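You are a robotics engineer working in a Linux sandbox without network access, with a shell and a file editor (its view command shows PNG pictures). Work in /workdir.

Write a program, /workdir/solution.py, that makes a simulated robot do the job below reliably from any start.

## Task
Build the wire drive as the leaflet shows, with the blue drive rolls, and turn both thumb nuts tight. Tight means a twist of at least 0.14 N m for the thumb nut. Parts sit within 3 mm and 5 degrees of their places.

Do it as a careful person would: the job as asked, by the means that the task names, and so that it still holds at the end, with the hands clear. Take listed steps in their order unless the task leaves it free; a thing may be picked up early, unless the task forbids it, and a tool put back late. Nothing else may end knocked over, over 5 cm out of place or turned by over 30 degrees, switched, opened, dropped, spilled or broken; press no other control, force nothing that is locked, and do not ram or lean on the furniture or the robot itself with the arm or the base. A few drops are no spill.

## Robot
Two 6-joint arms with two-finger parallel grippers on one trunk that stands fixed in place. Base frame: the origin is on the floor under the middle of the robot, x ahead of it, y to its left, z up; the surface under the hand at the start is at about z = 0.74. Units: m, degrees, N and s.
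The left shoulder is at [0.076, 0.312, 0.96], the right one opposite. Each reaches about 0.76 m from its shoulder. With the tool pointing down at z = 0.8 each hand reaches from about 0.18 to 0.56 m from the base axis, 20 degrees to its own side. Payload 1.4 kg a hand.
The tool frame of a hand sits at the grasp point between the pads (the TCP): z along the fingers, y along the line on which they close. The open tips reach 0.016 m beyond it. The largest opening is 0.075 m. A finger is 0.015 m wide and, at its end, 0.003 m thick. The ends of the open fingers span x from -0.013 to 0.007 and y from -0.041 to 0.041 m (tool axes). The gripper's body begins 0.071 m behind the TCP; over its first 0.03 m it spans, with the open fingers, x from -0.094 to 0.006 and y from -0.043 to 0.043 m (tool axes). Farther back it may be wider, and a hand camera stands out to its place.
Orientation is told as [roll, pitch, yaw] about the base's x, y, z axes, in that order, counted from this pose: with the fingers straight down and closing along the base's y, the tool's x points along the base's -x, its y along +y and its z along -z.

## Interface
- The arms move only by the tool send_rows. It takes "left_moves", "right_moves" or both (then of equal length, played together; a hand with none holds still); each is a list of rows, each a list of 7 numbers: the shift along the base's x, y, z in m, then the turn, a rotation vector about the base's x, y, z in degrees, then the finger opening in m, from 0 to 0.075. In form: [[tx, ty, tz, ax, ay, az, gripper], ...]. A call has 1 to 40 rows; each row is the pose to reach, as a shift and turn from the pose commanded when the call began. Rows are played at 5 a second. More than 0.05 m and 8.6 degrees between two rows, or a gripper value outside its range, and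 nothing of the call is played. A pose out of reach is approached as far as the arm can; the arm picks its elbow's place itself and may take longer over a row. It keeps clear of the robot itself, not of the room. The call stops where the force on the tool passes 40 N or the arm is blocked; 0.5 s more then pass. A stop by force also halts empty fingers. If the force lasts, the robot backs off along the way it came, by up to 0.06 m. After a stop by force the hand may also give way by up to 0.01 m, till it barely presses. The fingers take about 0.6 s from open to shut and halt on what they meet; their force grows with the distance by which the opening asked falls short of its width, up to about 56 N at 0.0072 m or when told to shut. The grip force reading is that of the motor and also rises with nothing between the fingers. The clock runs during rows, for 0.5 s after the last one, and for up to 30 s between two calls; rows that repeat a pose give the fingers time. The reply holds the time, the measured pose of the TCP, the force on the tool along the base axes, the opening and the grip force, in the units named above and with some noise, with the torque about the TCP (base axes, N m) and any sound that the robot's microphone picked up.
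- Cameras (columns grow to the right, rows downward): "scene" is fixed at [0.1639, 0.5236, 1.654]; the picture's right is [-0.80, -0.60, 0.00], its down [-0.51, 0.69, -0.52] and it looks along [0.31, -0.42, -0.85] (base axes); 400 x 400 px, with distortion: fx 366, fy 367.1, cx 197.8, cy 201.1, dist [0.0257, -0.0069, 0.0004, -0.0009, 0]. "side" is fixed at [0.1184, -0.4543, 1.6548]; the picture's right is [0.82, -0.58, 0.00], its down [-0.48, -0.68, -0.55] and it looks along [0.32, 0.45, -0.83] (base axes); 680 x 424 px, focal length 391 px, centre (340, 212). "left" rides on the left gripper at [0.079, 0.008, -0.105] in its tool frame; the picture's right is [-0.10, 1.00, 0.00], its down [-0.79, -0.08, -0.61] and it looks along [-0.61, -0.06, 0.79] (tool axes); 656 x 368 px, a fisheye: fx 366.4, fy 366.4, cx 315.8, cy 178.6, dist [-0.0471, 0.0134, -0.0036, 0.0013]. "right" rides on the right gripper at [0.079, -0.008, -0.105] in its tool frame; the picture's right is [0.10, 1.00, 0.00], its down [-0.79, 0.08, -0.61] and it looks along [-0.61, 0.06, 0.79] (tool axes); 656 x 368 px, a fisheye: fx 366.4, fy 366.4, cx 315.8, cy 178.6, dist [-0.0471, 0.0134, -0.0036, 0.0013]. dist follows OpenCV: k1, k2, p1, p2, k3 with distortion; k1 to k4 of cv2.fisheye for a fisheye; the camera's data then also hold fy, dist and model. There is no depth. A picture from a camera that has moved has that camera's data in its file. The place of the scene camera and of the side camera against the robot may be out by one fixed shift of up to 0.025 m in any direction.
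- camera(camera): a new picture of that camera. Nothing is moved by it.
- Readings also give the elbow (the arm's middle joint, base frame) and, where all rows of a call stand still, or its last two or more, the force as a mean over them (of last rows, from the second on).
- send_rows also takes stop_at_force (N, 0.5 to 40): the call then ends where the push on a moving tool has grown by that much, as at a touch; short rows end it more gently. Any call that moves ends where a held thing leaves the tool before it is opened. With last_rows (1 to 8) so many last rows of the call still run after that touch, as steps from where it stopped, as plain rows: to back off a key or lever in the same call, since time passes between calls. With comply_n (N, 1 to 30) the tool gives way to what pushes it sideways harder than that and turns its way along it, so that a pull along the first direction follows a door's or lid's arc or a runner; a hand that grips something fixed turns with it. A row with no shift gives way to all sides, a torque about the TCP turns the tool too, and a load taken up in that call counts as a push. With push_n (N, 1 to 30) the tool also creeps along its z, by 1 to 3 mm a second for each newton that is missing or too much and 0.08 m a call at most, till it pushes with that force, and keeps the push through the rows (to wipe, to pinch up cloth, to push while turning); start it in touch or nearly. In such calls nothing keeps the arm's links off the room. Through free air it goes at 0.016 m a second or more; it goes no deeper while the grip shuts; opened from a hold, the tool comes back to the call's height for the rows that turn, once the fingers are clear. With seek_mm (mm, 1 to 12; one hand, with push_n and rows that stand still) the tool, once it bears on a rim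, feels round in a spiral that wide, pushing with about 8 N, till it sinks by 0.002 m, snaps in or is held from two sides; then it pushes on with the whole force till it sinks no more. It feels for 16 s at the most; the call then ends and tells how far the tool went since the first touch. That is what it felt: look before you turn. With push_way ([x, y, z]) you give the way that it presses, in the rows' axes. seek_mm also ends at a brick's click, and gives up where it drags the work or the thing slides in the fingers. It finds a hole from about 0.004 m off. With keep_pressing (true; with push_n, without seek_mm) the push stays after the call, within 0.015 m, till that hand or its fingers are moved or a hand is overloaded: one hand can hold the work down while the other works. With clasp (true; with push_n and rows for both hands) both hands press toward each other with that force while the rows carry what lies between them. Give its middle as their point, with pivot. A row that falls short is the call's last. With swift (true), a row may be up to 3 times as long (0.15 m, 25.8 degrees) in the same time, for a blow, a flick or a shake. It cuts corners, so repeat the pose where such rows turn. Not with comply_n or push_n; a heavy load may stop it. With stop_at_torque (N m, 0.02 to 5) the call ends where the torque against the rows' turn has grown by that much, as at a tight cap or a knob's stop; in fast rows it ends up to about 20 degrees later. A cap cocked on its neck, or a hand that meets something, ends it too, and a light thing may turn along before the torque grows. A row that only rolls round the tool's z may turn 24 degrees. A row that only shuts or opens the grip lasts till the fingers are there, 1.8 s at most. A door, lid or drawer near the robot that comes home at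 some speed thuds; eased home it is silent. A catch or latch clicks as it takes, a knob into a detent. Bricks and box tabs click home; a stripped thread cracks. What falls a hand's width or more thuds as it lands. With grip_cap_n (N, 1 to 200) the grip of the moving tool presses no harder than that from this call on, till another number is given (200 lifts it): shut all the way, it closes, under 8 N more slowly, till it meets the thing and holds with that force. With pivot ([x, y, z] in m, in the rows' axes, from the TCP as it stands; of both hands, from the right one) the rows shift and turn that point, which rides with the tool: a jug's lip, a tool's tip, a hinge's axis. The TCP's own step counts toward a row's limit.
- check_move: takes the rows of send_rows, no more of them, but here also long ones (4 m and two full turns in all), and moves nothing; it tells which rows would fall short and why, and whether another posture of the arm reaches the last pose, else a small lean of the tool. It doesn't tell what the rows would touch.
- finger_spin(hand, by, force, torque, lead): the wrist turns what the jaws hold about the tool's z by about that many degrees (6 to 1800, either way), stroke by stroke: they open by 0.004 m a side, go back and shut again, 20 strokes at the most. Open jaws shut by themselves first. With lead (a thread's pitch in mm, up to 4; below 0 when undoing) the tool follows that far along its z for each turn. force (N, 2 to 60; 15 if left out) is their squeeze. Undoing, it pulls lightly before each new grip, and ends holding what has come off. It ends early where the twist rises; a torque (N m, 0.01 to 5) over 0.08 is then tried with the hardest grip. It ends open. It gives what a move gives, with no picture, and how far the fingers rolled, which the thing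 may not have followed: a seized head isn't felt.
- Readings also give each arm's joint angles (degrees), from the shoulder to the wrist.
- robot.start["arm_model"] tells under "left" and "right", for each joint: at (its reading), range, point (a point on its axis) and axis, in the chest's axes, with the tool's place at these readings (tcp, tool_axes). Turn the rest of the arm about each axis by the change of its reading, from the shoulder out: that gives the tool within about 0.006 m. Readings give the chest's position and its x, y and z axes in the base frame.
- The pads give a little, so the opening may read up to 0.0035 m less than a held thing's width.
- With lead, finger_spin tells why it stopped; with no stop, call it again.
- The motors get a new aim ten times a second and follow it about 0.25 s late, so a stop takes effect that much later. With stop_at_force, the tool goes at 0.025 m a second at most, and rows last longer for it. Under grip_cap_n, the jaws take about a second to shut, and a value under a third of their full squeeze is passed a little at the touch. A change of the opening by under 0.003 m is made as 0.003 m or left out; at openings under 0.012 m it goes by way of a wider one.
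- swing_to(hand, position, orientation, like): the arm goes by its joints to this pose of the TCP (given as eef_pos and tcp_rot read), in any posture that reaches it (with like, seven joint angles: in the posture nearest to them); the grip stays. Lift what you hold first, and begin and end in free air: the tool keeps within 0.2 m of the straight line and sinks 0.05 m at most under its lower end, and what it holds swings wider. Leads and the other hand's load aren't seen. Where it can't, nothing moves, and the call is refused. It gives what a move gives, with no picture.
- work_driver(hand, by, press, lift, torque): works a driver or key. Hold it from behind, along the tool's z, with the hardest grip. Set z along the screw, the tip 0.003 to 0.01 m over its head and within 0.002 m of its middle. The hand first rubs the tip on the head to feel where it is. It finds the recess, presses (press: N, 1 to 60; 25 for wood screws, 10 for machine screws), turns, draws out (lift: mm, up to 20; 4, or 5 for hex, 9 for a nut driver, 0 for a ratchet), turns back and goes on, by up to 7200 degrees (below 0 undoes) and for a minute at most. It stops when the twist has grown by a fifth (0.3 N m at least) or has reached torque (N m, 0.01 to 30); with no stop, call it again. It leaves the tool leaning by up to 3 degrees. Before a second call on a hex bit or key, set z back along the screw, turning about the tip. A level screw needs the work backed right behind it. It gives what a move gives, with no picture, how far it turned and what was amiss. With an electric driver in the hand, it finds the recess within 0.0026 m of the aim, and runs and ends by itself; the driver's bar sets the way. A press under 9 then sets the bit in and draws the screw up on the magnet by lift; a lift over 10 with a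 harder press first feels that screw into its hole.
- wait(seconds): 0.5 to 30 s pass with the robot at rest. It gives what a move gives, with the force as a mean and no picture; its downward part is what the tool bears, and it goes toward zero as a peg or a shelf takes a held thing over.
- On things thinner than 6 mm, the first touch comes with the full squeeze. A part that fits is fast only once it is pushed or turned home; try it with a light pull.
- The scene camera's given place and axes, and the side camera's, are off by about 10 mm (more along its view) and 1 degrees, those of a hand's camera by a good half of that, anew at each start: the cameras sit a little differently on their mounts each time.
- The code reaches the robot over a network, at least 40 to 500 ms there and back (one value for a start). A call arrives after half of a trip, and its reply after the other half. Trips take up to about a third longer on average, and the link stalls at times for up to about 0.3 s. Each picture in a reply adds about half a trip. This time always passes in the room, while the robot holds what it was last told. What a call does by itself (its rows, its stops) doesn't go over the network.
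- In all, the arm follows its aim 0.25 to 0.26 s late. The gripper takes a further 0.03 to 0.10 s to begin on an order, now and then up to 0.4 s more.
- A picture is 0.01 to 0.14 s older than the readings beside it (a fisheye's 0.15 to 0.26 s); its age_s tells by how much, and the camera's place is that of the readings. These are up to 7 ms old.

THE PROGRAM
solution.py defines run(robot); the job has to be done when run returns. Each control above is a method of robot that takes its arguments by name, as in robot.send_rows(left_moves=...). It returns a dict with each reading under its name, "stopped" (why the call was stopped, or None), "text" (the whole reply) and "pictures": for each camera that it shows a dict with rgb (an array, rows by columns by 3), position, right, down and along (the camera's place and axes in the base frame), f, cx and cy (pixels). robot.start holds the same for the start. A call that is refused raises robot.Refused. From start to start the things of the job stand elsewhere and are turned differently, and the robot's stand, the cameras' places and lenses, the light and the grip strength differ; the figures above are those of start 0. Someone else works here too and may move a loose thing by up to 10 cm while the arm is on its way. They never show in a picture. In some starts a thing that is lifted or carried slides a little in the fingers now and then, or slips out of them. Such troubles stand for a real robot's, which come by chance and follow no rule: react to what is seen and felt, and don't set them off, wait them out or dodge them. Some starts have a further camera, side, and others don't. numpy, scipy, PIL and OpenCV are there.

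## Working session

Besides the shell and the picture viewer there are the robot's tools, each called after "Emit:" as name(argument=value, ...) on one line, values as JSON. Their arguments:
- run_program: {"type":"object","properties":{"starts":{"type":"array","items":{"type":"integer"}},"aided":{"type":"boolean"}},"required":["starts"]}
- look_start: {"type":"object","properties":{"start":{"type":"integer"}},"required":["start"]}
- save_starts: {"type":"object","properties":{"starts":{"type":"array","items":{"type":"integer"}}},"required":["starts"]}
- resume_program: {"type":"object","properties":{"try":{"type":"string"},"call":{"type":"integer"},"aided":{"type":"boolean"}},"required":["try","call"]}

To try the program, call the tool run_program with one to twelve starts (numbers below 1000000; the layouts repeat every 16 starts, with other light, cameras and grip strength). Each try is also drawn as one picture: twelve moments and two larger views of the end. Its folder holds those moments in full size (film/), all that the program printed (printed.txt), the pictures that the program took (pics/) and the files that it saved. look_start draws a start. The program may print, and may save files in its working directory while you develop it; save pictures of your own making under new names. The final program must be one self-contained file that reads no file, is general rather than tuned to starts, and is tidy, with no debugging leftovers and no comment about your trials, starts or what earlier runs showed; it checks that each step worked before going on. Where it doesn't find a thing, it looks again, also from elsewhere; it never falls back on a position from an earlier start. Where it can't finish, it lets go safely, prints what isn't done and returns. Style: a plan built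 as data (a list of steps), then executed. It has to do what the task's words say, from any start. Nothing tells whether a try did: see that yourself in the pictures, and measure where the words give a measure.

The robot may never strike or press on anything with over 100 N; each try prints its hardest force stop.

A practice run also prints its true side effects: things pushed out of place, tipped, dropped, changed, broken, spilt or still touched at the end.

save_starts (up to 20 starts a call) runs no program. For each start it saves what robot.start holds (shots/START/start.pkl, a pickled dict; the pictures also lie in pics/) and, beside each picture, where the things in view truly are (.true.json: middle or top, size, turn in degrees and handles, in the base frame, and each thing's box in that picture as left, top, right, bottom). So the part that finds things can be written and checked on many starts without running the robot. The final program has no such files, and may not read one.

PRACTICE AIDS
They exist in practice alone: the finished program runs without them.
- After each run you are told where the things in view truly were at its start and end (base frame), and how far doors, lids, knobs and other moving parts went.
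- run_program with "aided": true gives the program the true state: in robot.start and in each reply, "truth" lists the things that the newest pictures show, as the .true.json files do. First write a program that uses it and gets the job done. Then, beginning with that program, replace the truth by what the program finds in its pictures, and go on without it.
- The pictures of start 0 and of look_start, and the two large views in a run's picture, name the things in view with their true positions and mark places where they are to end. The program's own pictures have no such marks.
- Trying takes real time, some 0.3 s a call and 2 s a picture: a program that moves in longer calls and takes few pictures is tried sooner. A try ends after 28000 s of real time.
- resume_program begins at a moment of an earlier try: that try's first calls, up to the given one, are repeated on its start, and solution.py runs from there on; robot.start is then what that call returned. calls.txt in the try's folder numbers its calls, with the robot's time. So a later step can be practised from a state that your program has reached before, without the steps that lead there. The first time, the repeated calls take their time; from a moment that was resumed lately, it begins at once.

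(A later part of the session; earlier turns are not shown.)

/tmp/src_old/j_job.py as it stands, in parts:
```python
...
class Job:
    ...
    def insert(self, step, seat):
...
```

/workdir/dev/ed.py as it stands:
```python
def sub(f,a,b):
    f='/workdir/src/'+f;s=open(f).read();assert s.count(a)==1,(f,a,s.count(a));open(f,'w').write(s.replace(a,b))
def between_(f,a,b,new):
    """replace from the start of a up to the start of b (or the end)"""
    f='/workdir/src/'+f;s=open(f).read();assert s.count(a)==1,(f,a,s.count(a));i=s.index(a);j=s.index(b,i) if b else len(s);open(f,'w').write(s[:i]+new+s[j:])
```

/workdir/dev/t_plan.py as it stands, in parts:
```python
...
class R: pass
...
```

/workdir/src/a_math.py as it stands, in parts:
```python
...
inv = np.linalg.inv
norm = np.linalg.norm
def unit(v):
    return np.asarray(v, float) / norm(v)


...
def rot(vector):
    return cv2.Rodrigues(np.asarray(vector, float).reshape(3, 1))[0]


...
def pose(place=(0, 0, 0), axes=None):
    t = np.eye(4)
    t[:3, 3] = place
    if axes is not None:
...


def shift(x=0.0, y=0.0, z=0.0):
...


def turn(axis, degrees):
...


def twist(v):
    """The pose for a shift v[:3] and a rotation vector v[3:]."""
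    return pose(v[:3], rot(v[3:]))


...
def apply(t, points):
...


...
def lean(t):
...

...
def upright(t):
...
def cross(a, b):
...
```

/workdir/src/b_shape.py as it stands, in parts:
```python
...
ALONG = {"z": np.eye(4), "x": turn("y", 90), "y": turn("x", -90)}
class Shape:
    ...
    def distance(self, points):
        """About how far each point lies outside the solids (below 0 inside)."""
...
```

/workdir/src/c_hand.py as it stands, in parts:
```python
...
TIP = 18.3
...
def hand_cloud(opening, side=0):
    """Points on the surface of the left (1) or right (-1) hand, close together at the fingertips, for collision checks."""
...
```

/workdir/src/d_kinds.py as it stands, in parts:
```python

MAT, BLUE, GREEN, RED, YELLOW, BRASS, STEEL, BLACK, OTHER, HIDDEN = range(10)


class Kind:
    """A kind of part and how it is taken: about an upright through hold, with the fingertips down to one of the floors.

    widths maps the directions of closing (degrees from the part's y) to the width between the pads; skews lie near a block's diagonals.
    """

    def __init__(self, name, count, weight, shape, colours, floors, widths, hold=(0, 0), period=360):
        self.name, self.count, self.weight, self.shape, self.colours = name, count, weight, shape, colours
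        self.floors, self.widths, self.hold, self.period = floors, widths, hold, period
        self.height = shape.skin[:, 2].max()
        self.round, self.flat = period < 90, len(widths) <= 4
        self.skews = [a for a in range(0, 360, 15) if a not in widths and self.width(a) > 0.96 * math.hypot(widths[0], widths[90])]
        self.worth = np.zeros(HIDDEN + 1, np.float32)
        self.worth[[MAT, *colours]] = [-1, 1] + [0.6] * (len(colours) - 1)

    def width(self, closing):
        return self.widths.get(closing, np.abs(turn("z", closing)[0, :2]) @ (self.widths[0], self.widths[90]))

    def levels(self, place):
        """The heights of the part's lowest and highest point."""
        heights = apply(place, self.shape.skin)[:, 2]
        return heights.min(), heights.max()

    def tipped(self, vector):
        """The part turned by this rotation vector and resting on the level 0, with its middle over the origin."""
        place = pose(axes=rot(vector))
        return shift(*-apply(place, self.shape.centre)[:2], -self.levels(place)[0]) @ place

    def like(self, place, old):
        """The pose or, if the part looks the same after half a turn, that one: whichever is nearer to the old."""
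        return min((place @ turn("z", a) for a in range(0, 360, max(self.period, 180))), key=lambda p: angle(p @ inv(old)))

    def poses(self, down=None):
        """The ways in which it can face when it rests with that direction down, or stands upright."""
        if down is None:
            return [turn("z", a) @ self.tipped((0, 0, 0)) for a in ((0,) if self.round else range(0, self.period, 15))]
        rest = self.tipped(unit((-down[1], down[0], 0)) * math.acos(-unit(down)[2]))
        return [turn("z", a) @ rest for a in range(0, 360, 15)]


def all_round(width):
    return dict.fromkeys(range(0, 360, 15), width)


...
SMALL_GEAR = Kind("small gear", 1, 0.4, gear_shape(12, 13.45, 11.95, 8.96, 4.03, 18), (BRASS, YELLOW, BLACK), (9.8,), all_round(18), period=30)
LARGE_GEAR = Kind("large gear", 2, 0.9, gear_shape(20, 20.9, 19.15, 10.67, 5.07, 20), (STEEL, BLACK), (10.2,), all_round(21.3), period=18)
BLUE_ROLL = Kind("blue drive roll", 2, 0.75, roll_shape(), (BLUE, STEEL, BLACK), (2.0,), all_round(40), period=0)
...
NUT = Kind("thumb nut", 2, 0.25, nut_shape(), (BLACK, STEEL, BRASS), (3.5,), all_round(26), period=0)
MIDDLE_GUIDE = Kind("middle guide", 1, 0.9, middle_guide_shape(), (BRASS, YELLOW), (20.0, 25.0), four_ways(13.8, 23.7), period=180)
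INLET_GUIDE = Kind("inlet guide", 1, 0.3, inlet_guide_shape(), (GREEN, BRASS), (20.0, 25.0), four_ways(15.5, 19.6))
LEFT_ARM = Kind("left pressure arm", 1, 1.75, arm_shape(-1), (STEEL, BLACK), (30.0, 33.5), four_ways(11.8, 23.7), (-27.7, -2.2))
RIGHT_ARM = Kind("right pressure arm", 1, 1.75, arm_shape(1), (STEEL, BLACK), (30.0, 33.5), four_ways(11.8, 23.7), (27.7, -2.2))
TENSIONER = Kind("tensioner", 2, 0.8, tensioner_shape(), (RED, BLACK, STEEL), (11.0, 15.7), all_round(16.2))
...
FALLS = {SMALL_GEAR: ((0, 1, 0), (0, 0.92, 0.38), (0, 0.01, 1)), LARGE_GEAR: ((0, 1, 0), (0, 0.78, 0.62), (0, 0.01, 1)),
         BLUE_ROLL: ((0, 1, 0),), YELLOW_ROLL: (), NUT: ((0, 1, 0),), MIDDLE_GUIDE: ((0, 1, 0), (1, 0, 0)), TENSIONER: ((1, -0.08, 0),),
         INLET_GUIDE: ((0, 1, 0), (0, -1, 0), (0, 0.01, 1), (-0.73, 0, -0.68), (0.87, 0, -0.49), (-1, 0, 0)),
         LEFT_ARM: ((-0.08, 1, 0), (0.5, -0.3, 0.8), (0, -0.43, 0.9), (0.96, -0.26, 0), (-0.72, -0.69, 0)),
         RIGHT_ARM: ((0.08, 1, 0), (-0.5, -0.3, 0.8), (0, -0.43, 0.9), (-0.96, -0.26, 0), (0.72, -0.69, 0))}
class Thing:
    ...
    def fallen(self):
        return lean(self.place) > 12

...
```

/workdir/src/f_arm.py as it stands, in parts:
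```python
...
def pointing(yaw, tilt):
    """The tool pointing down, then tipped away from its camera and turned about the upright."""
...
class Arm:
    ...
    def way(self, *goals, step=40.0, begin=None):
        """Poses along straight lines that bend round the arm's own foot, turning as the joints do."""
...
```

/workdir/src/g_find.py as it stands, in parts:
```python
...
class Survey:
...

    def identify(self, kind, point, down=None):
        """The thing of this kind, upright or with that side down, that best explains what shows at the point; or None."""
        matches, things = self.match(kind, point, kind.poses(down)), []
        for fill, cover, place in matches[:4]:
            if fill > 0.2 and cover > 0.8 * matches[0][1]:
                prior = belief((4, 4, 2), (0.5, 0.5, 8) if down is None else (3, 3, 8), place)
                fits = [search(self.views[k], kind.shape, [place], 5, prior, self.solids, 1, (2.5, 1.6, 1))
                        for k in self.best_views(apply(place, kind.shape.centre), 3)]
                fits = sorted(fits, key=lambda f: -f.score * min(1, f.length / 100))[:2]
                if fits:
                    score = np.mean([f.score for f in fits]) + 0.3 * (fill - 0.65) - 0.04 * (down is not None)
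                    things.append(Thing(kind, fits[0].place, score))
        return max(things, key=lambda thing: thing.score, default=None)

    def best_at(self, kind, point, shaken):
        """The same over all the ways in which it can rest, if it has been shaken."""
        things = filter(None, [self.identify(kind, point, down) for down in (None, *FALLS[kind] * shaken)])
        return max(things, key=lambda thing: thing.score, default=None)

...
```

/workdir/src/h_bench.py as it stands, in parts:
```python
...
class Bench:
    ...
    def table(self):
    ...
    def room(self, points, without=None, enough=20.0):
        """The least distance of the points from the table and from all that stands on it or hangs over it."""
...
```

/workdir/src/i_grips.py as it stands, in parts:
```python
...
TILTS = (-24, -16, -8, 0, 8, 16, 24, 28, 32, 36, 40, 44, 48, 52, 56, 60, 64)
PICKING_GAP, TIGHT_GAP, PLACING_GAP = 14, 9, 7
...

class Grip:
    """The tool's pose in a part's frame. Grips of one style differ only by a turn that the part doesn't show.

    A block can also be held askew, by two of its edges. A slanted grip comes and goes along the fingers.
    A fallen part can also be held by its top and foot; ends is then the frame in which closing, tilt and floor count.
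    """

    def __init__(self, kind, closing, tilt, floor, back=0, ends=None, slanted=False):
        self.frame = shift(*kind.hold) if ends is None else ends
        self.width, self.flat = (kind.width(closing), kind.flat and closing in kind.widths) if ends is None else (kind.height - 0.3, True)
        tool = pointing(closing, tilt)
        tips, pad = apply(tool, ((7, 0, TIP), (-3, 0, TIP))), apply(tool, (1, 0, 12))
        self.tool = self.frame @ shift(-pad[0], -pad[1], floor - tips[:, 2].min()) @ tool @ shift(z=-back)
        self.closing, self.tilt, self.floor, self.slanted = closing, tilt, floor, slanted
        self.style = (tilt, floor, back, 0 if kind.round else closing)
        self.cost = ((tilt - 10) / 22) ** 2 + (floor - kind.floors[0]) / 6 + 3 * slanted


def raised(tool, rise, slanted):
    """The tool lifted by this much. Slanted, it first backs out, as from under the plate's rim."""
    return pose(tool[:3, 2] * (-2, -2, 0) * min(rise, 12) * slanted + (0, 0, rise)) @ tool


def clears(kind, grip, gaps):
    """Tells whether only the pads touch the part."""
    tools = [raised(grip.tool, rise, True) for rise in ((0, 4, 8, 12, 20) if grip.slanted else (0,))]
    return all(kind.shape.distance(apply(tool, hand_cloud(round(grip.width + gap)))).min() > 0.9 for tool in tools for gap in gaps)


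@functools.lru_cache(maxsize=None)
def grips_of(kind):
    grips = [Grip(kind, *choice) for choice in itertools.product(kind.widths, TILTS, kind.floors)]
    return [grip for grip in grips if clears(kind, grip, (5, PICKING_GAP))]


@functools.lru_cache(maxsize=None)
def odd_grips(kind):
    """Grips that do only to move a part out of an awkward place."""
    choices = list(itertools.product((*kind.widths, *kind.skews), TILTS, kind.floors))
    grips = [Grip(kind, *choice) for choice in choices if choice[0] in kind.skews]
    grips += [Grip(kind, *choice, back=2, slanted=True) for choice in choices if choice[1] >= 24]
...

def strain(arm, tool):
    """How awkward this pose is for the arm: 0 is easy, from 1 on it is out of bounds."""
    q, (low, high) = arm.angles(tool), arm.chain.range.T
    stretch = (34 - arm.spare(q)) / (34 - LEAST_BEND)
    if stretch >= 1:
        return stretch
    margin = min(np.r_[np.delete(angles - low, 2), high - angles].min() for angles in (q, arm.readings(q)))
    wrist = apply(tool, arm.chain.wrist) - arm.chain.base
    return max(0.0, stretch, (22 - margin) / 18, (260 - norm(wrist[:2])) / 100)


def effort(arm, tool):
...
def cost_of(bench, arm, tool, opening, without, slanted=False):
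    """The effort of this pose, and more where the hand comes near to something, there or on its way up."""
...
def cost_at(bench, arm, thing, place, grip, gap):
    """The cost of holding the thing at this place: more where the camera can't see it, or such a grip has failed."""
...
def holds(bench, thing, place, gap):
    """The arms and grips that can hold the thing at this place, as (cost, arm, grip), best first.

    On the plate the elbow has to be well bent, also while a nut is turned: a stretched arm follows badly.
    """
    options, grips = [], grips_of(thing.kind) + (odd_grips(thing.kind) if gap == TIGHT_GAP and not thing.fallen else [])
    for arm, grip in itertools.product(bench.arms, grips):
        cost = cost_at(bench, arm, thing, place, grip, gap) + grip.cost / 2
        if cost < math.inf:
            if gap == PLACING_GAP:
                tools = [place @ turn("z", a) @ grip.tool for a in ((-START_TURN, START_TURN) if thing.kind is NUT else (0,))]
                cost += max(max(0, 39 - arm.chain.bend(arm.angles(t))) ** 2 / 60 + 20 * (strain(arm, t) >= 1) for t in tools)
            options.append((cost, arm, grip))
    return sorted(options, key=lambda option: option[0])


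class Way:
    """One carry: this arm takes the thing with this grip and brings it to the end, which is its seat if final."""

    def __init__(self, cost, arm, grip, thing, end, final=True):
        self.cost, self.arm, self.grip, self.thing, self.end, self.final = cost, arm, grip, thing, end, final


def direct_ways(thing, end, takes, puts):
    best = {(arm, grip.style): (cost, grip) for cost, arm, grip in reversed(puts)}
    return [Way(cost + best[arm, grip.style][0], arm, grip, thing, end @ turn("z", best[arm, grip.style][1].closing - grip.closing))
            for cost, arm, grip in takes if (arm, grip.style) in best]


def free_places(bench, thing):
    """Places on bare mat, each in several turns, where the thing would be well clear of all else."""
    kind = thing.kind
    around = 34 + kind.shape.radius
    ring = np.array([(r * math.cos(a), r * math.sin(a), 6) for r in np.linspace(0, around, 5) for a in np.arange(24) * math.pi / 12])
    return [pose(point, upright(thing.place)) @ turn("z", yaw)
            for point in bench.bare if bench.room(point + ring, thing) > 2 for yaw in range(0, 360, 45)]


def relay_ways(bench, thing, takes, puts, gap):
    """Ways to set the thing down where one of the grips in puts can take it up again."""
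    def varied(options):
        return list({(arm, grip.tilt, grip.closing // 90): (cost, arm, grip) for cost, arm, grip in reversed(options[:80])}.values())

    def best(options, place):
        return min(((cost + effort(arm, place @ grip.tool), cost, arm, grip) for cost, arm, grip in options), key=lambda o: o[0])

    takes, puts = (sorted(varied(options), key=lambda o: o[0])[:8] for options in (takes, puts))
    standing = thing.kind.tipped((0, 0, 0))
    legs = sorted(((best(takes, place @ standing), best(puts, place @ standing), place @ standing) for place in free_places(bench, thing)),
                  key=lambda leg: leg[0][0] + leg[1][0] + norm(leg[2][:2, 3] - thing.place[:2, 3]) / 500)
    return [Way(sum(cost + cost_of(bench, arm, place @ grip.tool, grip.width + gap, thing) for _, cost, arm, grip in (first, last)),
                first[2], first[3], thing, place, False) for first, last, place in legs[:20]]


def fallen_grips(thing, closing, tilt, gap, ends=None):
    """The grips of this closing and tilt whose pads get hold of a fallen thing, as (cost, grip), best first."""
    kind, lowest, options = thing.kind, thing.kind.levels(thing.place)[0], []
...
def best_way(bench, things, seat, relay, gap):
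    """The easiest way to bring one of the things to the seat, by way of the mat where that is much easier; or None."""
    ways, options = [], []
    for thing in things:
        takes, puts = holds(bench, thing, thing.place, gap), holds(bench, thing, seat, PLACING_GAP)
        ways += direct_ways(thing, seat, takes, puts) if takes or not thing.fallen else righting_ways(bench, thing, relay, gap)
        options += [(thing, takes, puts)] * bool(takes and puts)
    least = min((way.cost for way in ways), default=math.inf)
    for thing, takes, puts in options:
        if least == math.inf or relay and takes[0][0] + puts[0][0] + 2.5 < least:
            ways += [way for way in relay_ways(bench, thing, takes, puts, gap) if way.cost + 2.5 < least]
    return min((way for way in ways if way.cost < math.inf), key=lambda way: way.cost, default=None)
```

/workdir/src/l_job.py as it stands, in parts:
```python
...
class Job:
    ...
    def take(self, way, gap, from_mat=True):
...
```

```bash
cd /workdir && cat dev/ed.py && python3 - <<'EOF'
import sys; sys.path.insert(0,'dev')
from ed import *
# kinds
sub('d_kinds.py','''    widths maps the directions of closing (degrees from the part's y) to the width between the pads; skews lie near a block's diagonals.
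''','''    widths maps the directions of closing (degrees from the part's y) to the width between the pads.
''')
sub('d_kinds.py','''        self.skews = [a for a in range(0, 360, 15) if a not in widths and self.width(a) > 0.96 * math.hypot(widths[0], widths[90])]
''','')
between_('d_kinds.py','    def width(self, closing):','    def levels(','')
between_('d_kinds.py','    def tipped(self, vector):','    def like(','''    def resting(self, down):
        """The part with this direction of its own pointing down, on the level 0, with its middle over the origin."""
        place = arc(down, UPRIGHT)
        return shift(*-apply(place, self.shape.centre)[:2], -self.levels(place)[0]) @ place

''')
between_('d_kinds.py','    def poses(self, down=None):','def all_round','''    def poses(self, down):
        """The ways in which it can face when it rests with that direction down."""
        yaws = range(0, 360, 15) if down != UPRIGHT else (0,) if self.round else range(0, self.period, 15)
        return [turn("z", a) @ self.resting(down) for a in yaws]


''')
sub('d_kinds.py','MAT, BLUE, GREEN, RED, YELLOW, BRASS, STEEL, BLACK, OTHER, HIDDEN = range(10)\n','MAT, BLUE, GREEN, RED, YELLOW, BRASS, STEEL, BLACK, OTHER, HIDDEN = range(10)\nUPRIGHT = (0, 0, -1)\n')
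sub('d_kinds.py','return lean(self.place) > 12','return lean(self.place) > 8')
sub('a_math.py','''def twist(v):''','''def arc(a, b):
    """The least turn that takes the direction a to b."""
    axis = cross(unit(a), unit(b)) + (1e-12, 0, 0)
    return pose(axes=rot(unit(axis) * math.atan2(norm(axis), unit(a) @ unit(b))))


def twist(v):''')
sub('g_find.py','''    def identify(self, kind, point, down=None):
        """The thing of this kind, upright or with that side down, that best explains what shows at the point; or None."""''','''    def identify(self, kind, point, down):
        """The thing of this kind, with that direction down, that best explains what shows at the point; or None."""''')
sub('g_find.py','(0.5, 0.5, 8) if down is None else','(0.5, 0.5, 8) if down == UPRIGHT else')
sub('g_find.py','0.04 * (down is not None)','0.04 * (down != UPRIGHT)')
sub('g_find.py','for down in (None, *FALLS[kind] * shaken)','for down in (UPRIGHT, *FALLS[kind] * shaken)')
# grips
between_('i_grips.py','class Grip:','def strain(','''class Grip:
    """The tool's pose in an upright part's frame. Grips of one style differ only by a turn that the part doesn't show."""

    slanted = False

    def __init__(self, kind, closing, tilt, floor):
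        self.frame, self.width, self.flat = shift(*kind.hold, floor + 3), kind.widths[closing], kind.flat
        tool = pointing(closing, tilt)
        tips, pad = apply(tool, ((7, 0, TIP), (-3, 0, TIP))), apply(tool, (1, 0, 12))
        self.tool = shift(*(kind.hold - pad[:2]), floor - tips[:, 2].min()) @ tool
        self.closing, self.tilt = closing, tilt
        self.style = (tilt, floor, 0 if kind.round else closing)
        self.cost = ((tilt - 10) / 22) ** 2 + (floor - kind.floors[0]) / 6


def raised(tool, rise, slanted):
    """The tool lifted by this much; slanted, it first backs off along its fingers."""
    back = min(rise / -tool[2, 2], 45) * slanted
    return shift(z=rise + back * tool[2, 2]) @ tool @ shift(z=-back)


def clearance(kind, grip, gap):
    """How far the fingers stay from the part when they are open by this gap."""
    return kind.shape.distance(apply(grip.tool, hand_cloud(round(grip.width + gap)))).min()


def headroom(kind, grip, downs, gap):
    """How far the hand stays over the table when the part rests with one of these directions down, less a margin for its body."""
    cloud = hand_cloud(round(grip.width + gap))
    return (downs @ kind.shape.skin.T).max(-1) - (downs @ apply(grip.tool, cloud).T + 4 * (cloud[:, 2] < -20)).max(-1)


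@functools.lru_cache(maxsize=None)
def grips_of(kind):
    grips = [Grip(kind, *choice) for choice in itertools.product(kind.widths, TILTS, kind.floors)]
    return [grip for grip in grips if headroom(kind, grip, np.array(UPRIGHT), 5) > 1
            and min(clearance(kind, grip, gap) for gap in (5, PICKING_GAP)) > 0.9]


''')
sub('i_grips.py','''    options, grips = [], grips_of(thing.kind) + (odd_grips(thing.kind) if gap == TIGHT_GAP and not thing.fallen else [])
    for arm, grip in itertools.product(bench.arms, grips):
''','''    options = []
    for arm, grip in itertools.product(bench.arms, grips_of(thing.kind)):
''')
s=open('src/i_grips.py').read()
s=s[:s.index('class Way:')]+'''class Way:
    """One carry: this arm, open by the gap, takes the thing with this grip and brings it to the end, which is its seat if final."""

    def __init__(self, cost, arm, grip, gap, thing, end, final=True):
        self.cost, self.arm, self.grip, self.gap, self.thing, self.end, self.final = cost, arm, grip, gap, thing, end, final


def direct_ways(thing, end, takes, puts, gap):
    best = {(arm, grip.style): (cost, grip) for cost, arm, grip in reversed(puts)}
    return [Way(cost + best[arm, grip.style][0], arm, grip, gap, thing, end @ turn("z", best[arm, grip.style][1].closing - grip.closing))
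            for cost, arm, grip in takes if (arm, grip.style) in best]


def free_points(bench, thing):
    """Points on bare mat where the thing would be well clear of all else."""
    around = 34 + thing.kind.shape.radius
    ring = np.array([(r * math.cos(a), r * math.sin(a), 6) for r in np.linspace(0, around, 5) for a in np.arange(24) * math.pi / 12])
    return [point for point in bench.bare if bench.room(point + ring, thing) > 2]


def relay_ways(bench, thing, takes, puts, gap):
    """Ways to set the thing down where one of the grips in puts can take it up again."""
    def varied(options):
        return list({(arm, grip.tilt, grip.closing // 90): (cost, arm, grip) for cost, arm, grip in reversed(options[:80])}.values())

    def best(options, place):
        return min(((cost + effort(arm, place @ grip.tool), cost, arm, grip) for cost, arm, grip in options), key=lambda o: o[0])

    takes, puts = (sorted(varied(options), key=lambda o: o[0])[:8] for options in (takes, puts))
    places = [pose(point, upright(thing.place)) @ turn("z", yaw) @ thing.kind.resting(UPRIGHT)
              for point in free_points(bench, thing) for yaw in range(0, 360, 45)]
    legs = sorted(((best(takes, place), best(puts, place), place) for place in places),
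                  key=lambda leg: leg[0][0] + leg[1][0] + norm(leg[2][:2, 3] - thing.place[:2, 3]) / 500)
    return [Way(sum(cost + cost_of(bench, arm, place @ grip.tool, grip.width + gap, thing) for _, cost, arm, grip in (first, last)),
                first[2], first[3], gap, thing, place, False) for first, last, place in legs[:20]]


def easiest(ways):
    return min((way for way in ways if way.cost < math.inf), key=lambda way: way.cost, default=None)


def usual_way(bench, things, seat, relay, gap):
    """The easiest way to bring one of these upright things to the seat, by way of the mat where that is much easier; or None."""
    ways, options = [], []
    for thing in things:
        takes, puts = holds(bench, thing, thing.place, gap), holds(bench, thing, seat, PLACING_GAP)
        ways += direct_ways(thing, seat, takes, puts, gap)
        options += [(thing, takes, puts)] * bool(takes and puts)
    least = min((way.cost for way in ways), default=math.inf)
    for thing, takes, puts in options:
        if least == math.inf or relay and takes[0][0] + puts[0][0] + 2.5 < least:
            ways += [way for way in relay_ways(bench, thing, takes, puts, gap) if way.cost + 2.5 < least]
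    return easiest(ways)
'''
open('src/i_grips.py','w').write(s)
open('src/i_pinch.py','w').write('''

# ---------------------------------------------------------------- parts that have fallen over or lie awkwardly

PINCH_GAP = 11


def faces(axis, width, *spots):
    return [(pose(spot, ALONG[axis] @ turn("x", 90)), width, (0, 180)) for spot in spots]


def barrel(axis, width, *spots):
    return [(pose(spot, ALONG[axis]), width, range(0, 360, 20)) for spot in spots]


def block_sites(thickness, length):
    spots, skew = [(0, 0, z) for z in (6, 17, 28)], math.degrees(math.atan2(length, thickness))
    edges = [(pose(spots[2]), math.hypot(thickness, length), (skew, 180 - skew, 180 + skew, -skew))]
    return faces("y", thickness, *spots) + faces("x", length, *spots) + faces("z", 33.7, spots[1]) + edges


def wheel_sites(height, *barrels):
    return faces("z", height, (0, 0, height / 2)) + [site for width, z in barrels for site in barrel("z", width, (0, 0, z))]


def arm_sites(side):
    lug, fork = (side * 27.7, -2.2, 35), [(side * x, 0.5, 11) for x in (48, 61)]
    return (faces("y", 11.8, lug) + faces("x", 23.7, lug) + faces("y", 10.1, *fork) + faces("y", 21.2, (0, 0, 14))
            + faces("z", 27.7, (0, 0, 14), (side * 16, -26, 14)) + faces("z", 21.3, *fork))


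# Where the pads can close on a part: a frame midway between them, their distance, and their directions (degrees from the frame's y).
SITES = {SMALL_GEAR: wheel_sites(18, (18, 14), (26.5, 4.5)), LARGE_GEAR: wheel_sites(20, (21.3, 15), (41.5, 4.5)),
         BLUE_ROLL: wheel_sites(11.3, (40, 6)), NUT: wheel_sites(14.5, (26, 8)),
         MIDDLE_GUIDE: block_sites(13.8, 23.7), INLET_GUIDE: block_sites(15.5, 19.6), LEFT_ARM: arm_sites(-1), RIGHT_ARM: arm_sites(1),
         TENSIONER: wheel_sites(23.3, (16.2, 6), (16.2, 12), (16.2, 18)) + barrel("y", 23.1, (0, 52, 12))}


def directions(count):
    """Directions spread evenly over the sphere, the first of them straight down."""
    z, a = np.linspace(-1, 1, count), np.arange(count) * math.pi * (3 - math.sqrt(5))
    return np.c_[np.sqrt(1 - z * z) * np.cos(a), np.sqrt(1 - z * z) * np.sin(a), z]


DOWNS = directions(900)
NEAR = DOWNS @ DOWNS.T > math.cos(math.radians(10.5))


class Pinch:
    """A grip from any side, at one of a part's sites. It comes and goes along the fingers."""

    slanted = True

    def __init__(self, site, closing, tilt, depth):
        self.frame, self.width, closings = site
        self.flat, self.tool = len(closings) == 2, self.frame @ pointing(closing, tilt) @ shift(-1.5, 0, -depth)
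        self.cost = 1.5 * (len(closings) == 4) + 0.3 * (depth > 10)


@functools.lru_cache(maxsize=None)
class Righting:
    """The cost of standing a part of this kind up, by pinching it and letting it go with another of the DOWNS down.

    rests tells on which of them it then comes to lie; after is the cost from there on, and onward the least of that for each pinch.
    """

    def __init__(self, kind):
        self.kind, self.pinches = kind, []
        for site in SITES[kind]:
            for choice in itertools.product(site[2], range(0, 360, 10), (7, 13)):
                pinch = Pinch(site, *choice)
                if clearance(kind, pinch, 5) > 0.9 and (spare := clearance(kind, pinch, PINCH_GAP)) > 1.5:
                    pinch.cost += max(0, 4 - spare) ** 2 / 3 + norm(site[0][:3, 3] - kind.shape.centre) / 50
                    self.pinches.append(pinch)
        grid = kind.shape.centre + np.mgrid[-25:26, -25:26, -25:26].reshape(3, -1).T * kind.shape.radius / 25
        heights = (DOWNS @ (kind.shape.skin - grid[kind.shape.distance(grid) < 0].mean(0)).T).max(1)
        self.rests = np.where(NEAR, heights, math.inf).argmin(1)
        for _ in range(5):
            self.rests = self.rests[self.rests]
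        self.holding = np.array([self.awkwardness(pinch, DOWNS) for pinch in self.pinches])
        left = 30.0 * (self.rests != 0)
        for _ in range(5):
            self.after = (heights - heights[self.rests]) / 2 + NEAR @ left[self.rests] / NEAR.sum(1)
            self.onward = (self.holding + self.after).min(1)
            left = np.minimum(left, 4 + (self.holding + self.onward[:, None]).min(0))

    def awkwardness(self, grip, downs, free=0.0):
        """The cost of holding the part with these directions down, this far over the table."""
        room, (_, across, along) = headroom(self.kind, grip, downs, PINCH_GAP) + free, (downs @ grip.tool[:3, :3]).T
        cost = grip.cost + 2.5 * (1 - along) + 5 * across ** 2 + np.maximum(0, 4 - room) ** 2 / 10
        return np.where((room > 0.5) & (along > 0.42), cost, math.inf)

    def ahead(self, arms, place, down):
        """The effort that the next pinch needs when the part is let go in this pose."""
        rest, middle = self.rests[down], pose(self.kind.shape.centre)
        if rest == 0:
            return 0.0
        lying = place @ middle @ arc(DOWNS[rest], DOWNS[down]) @ inv(middle)
        costs = self.holding[:, rest] + self.onward
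        costs -= costs.min()
        return min(10, *(costs[k] + effort(arm, lying @ self.pinches[k].tool) for k in np.argsort(costs)[:5] for arm in arms))

    def puts(self, bench, thing, takes):
        """Ways to set the thing down on the mat, after one of these takes."""
        points, legs = free_points(bench, thing), []
        for cost, arm, grip in takes:
            costs = self.awkwardness(grip, DOWNS) + self.after
            down = int(costs.argmin())
            handy = sorted(points, key=lambda p: abs(norm((p - arm.chain.base)[:2]) - 390) + norm((p - thing.middle)[:2]) / 4)
            for point, yaw in itertools.product(handy[:18:3], range(0, 360, 24)):
                end = pose(point, turn("z", yaw)) @ self.kind.resting(DOWNS[down])
                if (strained := effort(arm, end @ grip.tool)) < 4:
                    legs.append((cost + costs[down] + self.ahead(bench.arms, end, down), strained, arm, grip, end))
        return [Way(cost + cost_of(bench, arm, end @ grip.tool, grip.width + PINCH_GAP, thing, grip.slanted), arm, grip, PINCH_GAP, thing, end, False)
                for cost, _, arm, grip, end in sorted(legs, key=lambda leg: leg[0] + leg[1])[:40]]

    def ways(self, bench, thing):
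        """Ways to pinch the thing where it lies and to set it down in a better way."""
        free, takes = max(0, self.kind.levels(thing.place)[0] - bench.table - 4), []
        for pinch, onward in zip(self.pinches, self.onward):
            if (cost := self.awkwardness(pinch, -thing.place[2, :3], free)) + onward < math.inf:
                takes += [(cost + cost_at(bench, arm, thing, thing.place, pinch, PINCH_GAP), onward, arm, pinch) for arm in bench.arms]
        takes = sorted((take for take in takes if take[0] < math.inf), key=lambda take: take[0] + take[1])[:8]
        return self.puts(bench, thing, [(cost, arm, pinch) for cost, _, arm, pinch in takes])


def best_way(bench, things, seat, relay):
    """The way in which to begin bringing one of the things to the seat, or None."""
    standing = [thing for thing in things if not thing.fallen]
    return (usual_way(bench, standing, seat, relay, PICKING_GAP) or usual_way(bench, standing, seat, relay, TIGHT_GAP)
            or easiest(way for thing in things for way in Righting(thing.kind).ways(bench, thing)))
''')
EOF
cat > dev/t_r.py <<'EOF'
from t_way import *
for k in SITES:
    t0=time.time();R=Righting(k)
    left=4+(R.holding+R.onward[:,None]).min(0)
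    u,c=np.unique(R.rests,return_counts=True)
    print(k.name,len(grips_of(k)),max(g.tilt for g in grips_of(k)),len(R.pinches),'%.1fs'%(time.time()-t0),len(u),'rests;',' '.join('%s:%d=%.1f'%(DOWNS[r].round(2),n,left[r]) for r,n in sorted(zip(u,c),key=lambda x:-x[1])[:9]))
    print('    falls',[(d,round(float((4+np.array([R.awkwardness(p,unit(d)) for p in R.pinches])+R.onward).min()),1)) for d in FALLS[k]])
EOF
cd dev && python3 t_r.py
```

```text
def sub(f,a,b):
    f='/workdir/src/'+f;s=open(f).read();assert s.count(a)==1,(f,a,s.count(a));open(f,'w').write(s.replace(a,b))
def between_(f,a,b,new):
    """replace from the start of a up to the start of b (or the end)"""
    f='/workdir/src/'+f;s=open(f).read();assert s.count(a)==1,(f,a,s.count(a));i=s.index(a);j=s.index(b,i) if b else len(s);open(f,'w').write(s[:i]+new+s[j:])
small gear 360 56 1440 12.3s 26 rests; [ 0.  0. -1.]:220=inf [-0.  0.  1.]:102=14.4 [-0.12  0.94  0.32]:36=8.8 [-0.55 -0.77  0.33]:36=8.8 [ 0.28 -0.9   0.33]:35=8.9 [-0.95 -0.03  0.32]:31=8.7 [-0.87 -0.36  0.34]:31=8.8 [ 0.88 -0.33  0.34]:31=8.8 [-0.43  0.84  0.34]:28=8.8
    falls [((0, 1, 0), 8.9), ((0, 0.92, 0.38), 9.2), ((0, 0.01, 1), 14.4)]
large gear 360 56 1441 14.6s 18 rests; [ 0.  0. -1.]:300=9.0 [-0.  0.  1.]:95=15.7 [-0.64  0.48  0.6 ]:49=11.6 [ 0.15 -0.78  0.61]:46=11.6 [0.79 0.08 0.6 ]:43=11.0 [0.42 0.67 0.61]:43=11.6 [0.16 0.76 0.63]:39=11.6 [ 0.4  -0.67  0.62]:38=10.7 [-0.63 -0.45  0.63]:38=11.6
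    falls [((0, 1, 0), 9.1), ((0, 0.78, 0.62), 12.1), ((0, 0.01, 1), 15.7)]
blue drive roll 336 52 1440 9.1s 23 rests; [ 0.  0. -1.]:328=inf [-0.  0.  1.]:328=inf [-0.83 -0.55 -0.01]:13=8.3 [ 0.99 -0.16 -0.01]:13=8.4 [-0.62  0.78 -0.01]:13=8.3 [-0.07 -1.   -0.01]:13=8.3 [ 0.73  0.69 -0.  ]:13=8.3 [-1.   -0.02 -0.  ]:13=8.3 [ 0.75 -0.66  0.  ]:13=8.4
    falls [((0, 1, 0), 8.2)]
thumb nut 336 52 1440 5.8s 23 rests; [ 0.  0. -1.]:234=5.1 [-0.  0.  1.]:234=17.9 [-0.83 -0.55 -0.01]:24=7.4 [-0.07 -1.   -0.01]:24=7.4 [ 0.75 -0.66  0.  ]:24=7.4 [-0.85  0.52  0.01]:24=7.8 [ 0.28 -0.96  0.01]:24=7.5 [0.45 0.9  0.01]:24=7.4 [ 0.99 -0.16 -0.01]:23=7.8
    falls [((0, 1, 0), 7.7)]
middle guide 128 60 1296 3.8s 16 rests; [-0.07 -1.   -0.01]:227=13.7 [ 0.03  1.   -0.04]:210=7.4 [-1.   -0.02 -0.  ]:118=6.5 [ 1.   -0.02  0.04]:89=6.6 [ 0.  0. -1.]:66=4.0 [-0.  0.  1.]:50=13.0 [ 0.92  0.4  -0.02]:18=8.2 [ 0.73  0.69 -0.  ]:18=11.6 [-0.85  0.52  0.01]:18=10.3
    falls [((0, 1, 0), 9.8), ((1, 0, 0), 6.5)]
inlet guide 64 60 622 4.2s 13 rests; [-0.07 -1.   -0.01]:300=11.9 [ 0.03  1.   -0.04]:286=13.6 [-0.  0.  1.]:95=11.7 [ 0.  0. -1.]:62=4.0 [-0.77  0.02 -0.64]:47=4.5 [ 0.88 -0.01 -0.48]:25=4.7 [-1.   -0.02 -0.  ]:24=5.9 [ 0.88 -0.28 -0.38]:15=5.8 [0.74 0.01 0.68]:14=9.7
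    falls [((0, 1, 0), 12.9), ((0, -1, 0), 12.4), ((0, 0.01, 1), 11.7), ((-0.73, 0, -0.68), 4.5), ((0.87, 0, -0.49), 4.7), ((-1, 0, 0), 5.9)]
left pressure arm 132 64 398 6.1s 15 rests; [ 0.  0. -1.]:239=6.2 [-0.1   0.99  0.  ]:156=13.7 [ 0.03 -0.47  0.88]:110=15.1 [ 0.41 -0.36  0.84]:109=13.8 [-0.53 -0.6   0.6 ]:71=16.6 [ 0.96 -0.29 -0.06]:47=7.7 [-0.7  -0.72 -0.04]:41=14.3 [-0.05  0.77 -0.64]:37=9.6 [ 0.88 -0.33  0.34]:26=9.4
    falls [((-0.08, 1, 0), 13.6), ((0.5, -0.3, 0.8), 13.4), ((0, -0.43, 0.9), 15.3), ((0.96, -0.26, 0), 7.7), ((-0.72, -0.69, 0), 14.3)]
right pressure arm 132 64 398 4.1s 11 rests; [ 0.  0. -1.]:246=6.2 [ 0.03  1.   -0.04]:184=13.8 [ 0.03 -0.47  0.88]:139=16.7 [-0.47 -0.31  0.83]:88=13.9 [-0.96 -0.28  0.09]:67=7.9 [ 0.69 -0.72  0.08]:59=14.3 [ 0.46 -0.58  0.67]:51=17.3 [ 0.05  0.73 -0.68]:35=9.5 [-0.9  -0.32 -0.3 ]:16=7.3
    falls [((0.08, 1, 0), 13.8), ((-0.5, -0.3, 0.8), 13.8), ((0, -0.43, 0.9), 16.0), ((-0.96, -0.26, 0), 7.7), ((0.72, -0.69, 0), 14.3)]
tensioner 578 56 2752 16.9s 16 rests; [ 1.   -0.02  0.04]:157=13.7 [-1.   -0.02 -0.  ]:151=13.1 [ 0.93 -0.    0.36]:87=13.9 [-0.  0.  1.]:77=13.2 [-0.64  0.05 -0.76]:70=7.5 [-0.95  0.   -0.32]:61=13.1 [ 0.  0. -1.]:55=5.1 [ 0.3   0.04 -0.95]:41=5.5 [-0.41  0.02  0.91]:39=13.5
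    falls [((1, -0.08, 0), 14.5)]
```

```bash
cd /workdir && python3 - <<'EOF'
import sys; sys.path.insert(0,'dev')
from ed import *
sub('i_pinch.py','''wheel_sites(18, (18, 14), (26.5, 4.5)), LARGE_GEAR: wheel_sites(20, (21.3, 15), (41.5, 4.5)),
         BLUE_ROLL: wheel_sites(11.3, (40, 6)), NUT: wheel_sites(14.5, (26, 8)),''','''wheel_sites(18, (18, 15), (26.5, 5)), LARGE_GEAR: wheel_sites(20, (21.3, 16), (41.5, 5)),
         BLUE_ROLL: wheel_sites(11.3, (40, 7)), NUT: wheel_sites(14.5, (26, 8)),''')
sub('i_pinch.py','0.3 * (depth > 10)','(depth - 7) ** 2 / 80')
sub('i_pinch.py','(7, 13)):','(7, 12, 16)):')
sub('i_pinch.py','''DOWNS = directions(900)
NEAR = DOWNS @ DOWNS.T > math.cos(math.radians(10.5))
''','''DOWNS = directions(900)
NEAR = DOWNS @ DOWNS.T > math.cos(math.radians(9))


def tumbles(shape):
    """For each of the DOWNS: which of them is down once the shape has come to rest, and how far it has sunk by then."""
    grid = shape.centre + np.mgrid[-25:26, -25:26, -25:26].reshape(3, -1).T * shape.radius / 25
    corners = shape.skin[ConvexHull(shape.skin).vertices] - grid[shape.distance(grid) < 0].mean(0)
    downs = DOWNS
    for step in np.geomspace(0.1, 0.01, 600):
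        downs = downs - step * corners[(downs @ corners.T).argmax(1)] / shape.radius
        downs /= norm(downs, axis=1, keepdims=True)
    return (downs @ DOWNS.T).argmax(1), (DOWNS @ corners.T).max(1) - (downs @ corners.T).max(1)
''')
between_('i_pinch.py','        grid = kind.shape.centre + np','        self.holding =','        self.rests, drops = tumbles(kind.shape)\n')
sub('i_pinch.py','(heights - heights[self.rests]) / 2','drops / 2')
EOF
cd dev && python3 t_r.py
```

```text
small gear 360 56 2466 20.7s 75 rests; [ 0.  0. -1.]:216=6.3 [-0.  0.  1.]:108=14.6 [-0.87 -0.36  0.34]:13=8.8 [ 0.08 -0.93  0.36]:13=9.0 [0.96 0.07 0.28]:12=8.8 [0.21 0.93 0.31]:12=8.8 [ 0.94 -0.13  0.31]:12=9.2 [ 0.72 -0.61  0.32]:12=8.8 [ 0.88 -0.33  0.34]:12=8.8
    falls [((0, 1, 0), 8.9), ((0, 0.92, 0.38), 9.5), ((0, 0.01, 1), 14.6)]
large gear 360 56 2467 8.4s 85 rests; [ 0.  0. -1.]:299=6.2 [-0.  0.  1.]:102=15.2 [0.64 0.5  0.59]:14=10.4 [-0.63 -0.45  0.63]:14=10.8 [-0.5   0.59  0.63]:14=10.9 [-0.4  -0.71  0.57]:13=10.5 [-0.13 -0.8   0.59]:13=10.4 [0.79 0.08 0.6 ]:13=10.7 [-0.75  0.23  0.62]:13=10.4
    falls [((0, 1, 0), 9.2), ((0, 0.78, 0.62), 11.3), ((0, 0.01, 1), 15.2)]
blue drive roll 336 52 2160 7.1s 52 rests; [ 0.  0. -1.]:327=6.0 [-0.  0.  1.]:327=20.4 [-0.1   0.99  0.  ]:11=8.0 [ 0.73  0.69 -0.  ]:7=8.2 [ 0.35 -0.93 -0.06]:6=7.9 [-0.51  0.86 -0.05]:6=7.8 [-0.2  -0.98 -0.05]:6=7.8 [-0.99  0.12 -0.05]:6=8.0 [-0.94  0.33 -0.02]:6=7.9
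    falls [((0, 1, 0), 8.2)]
thumb nut 336 52 2160 8.0s 39 rests; [ 0.  0. -1.]:232=6.0 [-0.  0.  1.]:232=15.5 [-0.78  0.63 -0.04]:15=7.6 [-0.99  0.12 -0.05]:14=7.6 [ 0.65 -0.76 -0.05]:14=8.0 [ 1.    0.06 -0.04]:14=7.6 [ 0.87 -0.49 -0.03]:14=8.1 [-0.32  0.95 -0.03]:14=7.9 [ 0.48 -0.88 -0.02]:14=7.4
    falls [((0, 1, 0), 8.3)]
middle guide 128 60 1944 6.6s 8 rests; [ 0.03  1.   -0.04]:266=8.0 [-0.07 -1.   -0.01]:181=8.1 [-1.   -0.02 -0.  ]:123=6.6 [ 1.   -0.02  0.04]:121=6.6 [ 0.  0. -1.]:62=4.0 [-0.  0.  1.]:62=13.2 [ 0.06 -1.    0.04]:57=8.5 [ 0.01 -1.   -0.08]:28=7.4
    falls [((0, 1, 0), 8.1), ((1, 0, 0), 6.6)]
inlet guide 64 60 974 4.0s 13 rests; [ 0.03  1.   -0.04]:314=13.6 [-0.07 -1.   -0.01]:260=12.7 [-0.  0.  1.]:89=11.8 [ 0.  0. -1.]:61=4.0 [ 0.06 -1.    0.04]:51=13.6 [-0.77  0.02 -0.64]:39=4.5 [ 0.88 -0.01 -0.48]:34=4.7 [-1.   -0.02 -0.  ]:23=5.9 [0.74 0.01 0.68]:21=9.8
    falls [((0, 1, 0), 13.2), ((0, -1, 0), 13.2), ((0, 0.01, 1), 11.8), ((-0.73, 0, -0.68), 4.4), ((0.87, 0, -0.49), 4.7), ((-1, 0, 0), 5.9)]
left pressure arm 132 64 660 8.9s 12 rests; [ 0.  0. -1.]:270=6.1 [-0.1   0.99  0.  ]:206=10.0 [ 0.03 -0.47  0.88]:164=15.5 [ 0.51 -0.28  0.81]:100=13.7 [ 0.96 -0.29 -0.06]:76=7.8 [-0.7  -0.72 -0.04]:66=12.7 [ 0.18 -0.4   0.9 ]:10=14.9 [ 0.28 -0.96  0.01]:2=9.7 [-0.44 -0.54  0.72]:2=16.9
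    falls [((-0.08, 1, 0), 9.9), ((0.5, -0.3, 0.8), 13.8), ((0, -0.43, 0.9), 16.0), ((0.96, -0.26, 0), 7.9), ((-0.72, -0.69, 0), 12.7)]
right pressure arm 132 64 660 11.1s 10 rests; [ 0.  0. -1.]:269=6.1 [0.11 0.99 0.03]:209=10.0 [ 0.03 -0.47  0.88]:164=16.3 [-0.47 -0.31  0.83]:100=14.4 [-0.97 -0.23 -0.03]:74=7.7 [ 0.75 -0.66  0.  ]:65=11.8 [-0.22 -0.4   0.89]:10=15.3 [ 0.37 -0.55  0.75]:5=15.1 [-0.07 -1.   -0.01]:2=9.2
    falls [((0.08, 1, 0), 9.9), ((-0.5, -0.3, 0.8), 14.3), ((0, -0.43, 0.9), 16.2), ((-0.96, -0.26, 0), 7.8), ((0.72, -0.69, 0), 11.8)]
tensioner 578 56 4336 31.6s 17 rests; [-1.   -0.02 -0.  ]:264=12.7 [ 1.   -0.02  0.04]:254=13.4 [ 0.  0. -1.]:137=5.2 [-0.  0.  1.]:137=13.7 [ 0.03  1.   -0.04]:32=6.7 [0.52 0.11 0.85]:18=13.3 [-0.55 -0.01  0.84]:14=14.4 [ 0.55  0.1  -0.83]:12=6.4 [-0.54 -0.01 -0.84]:11=6.6
    falls [((1, -0.08, 0), 14.5)]
```

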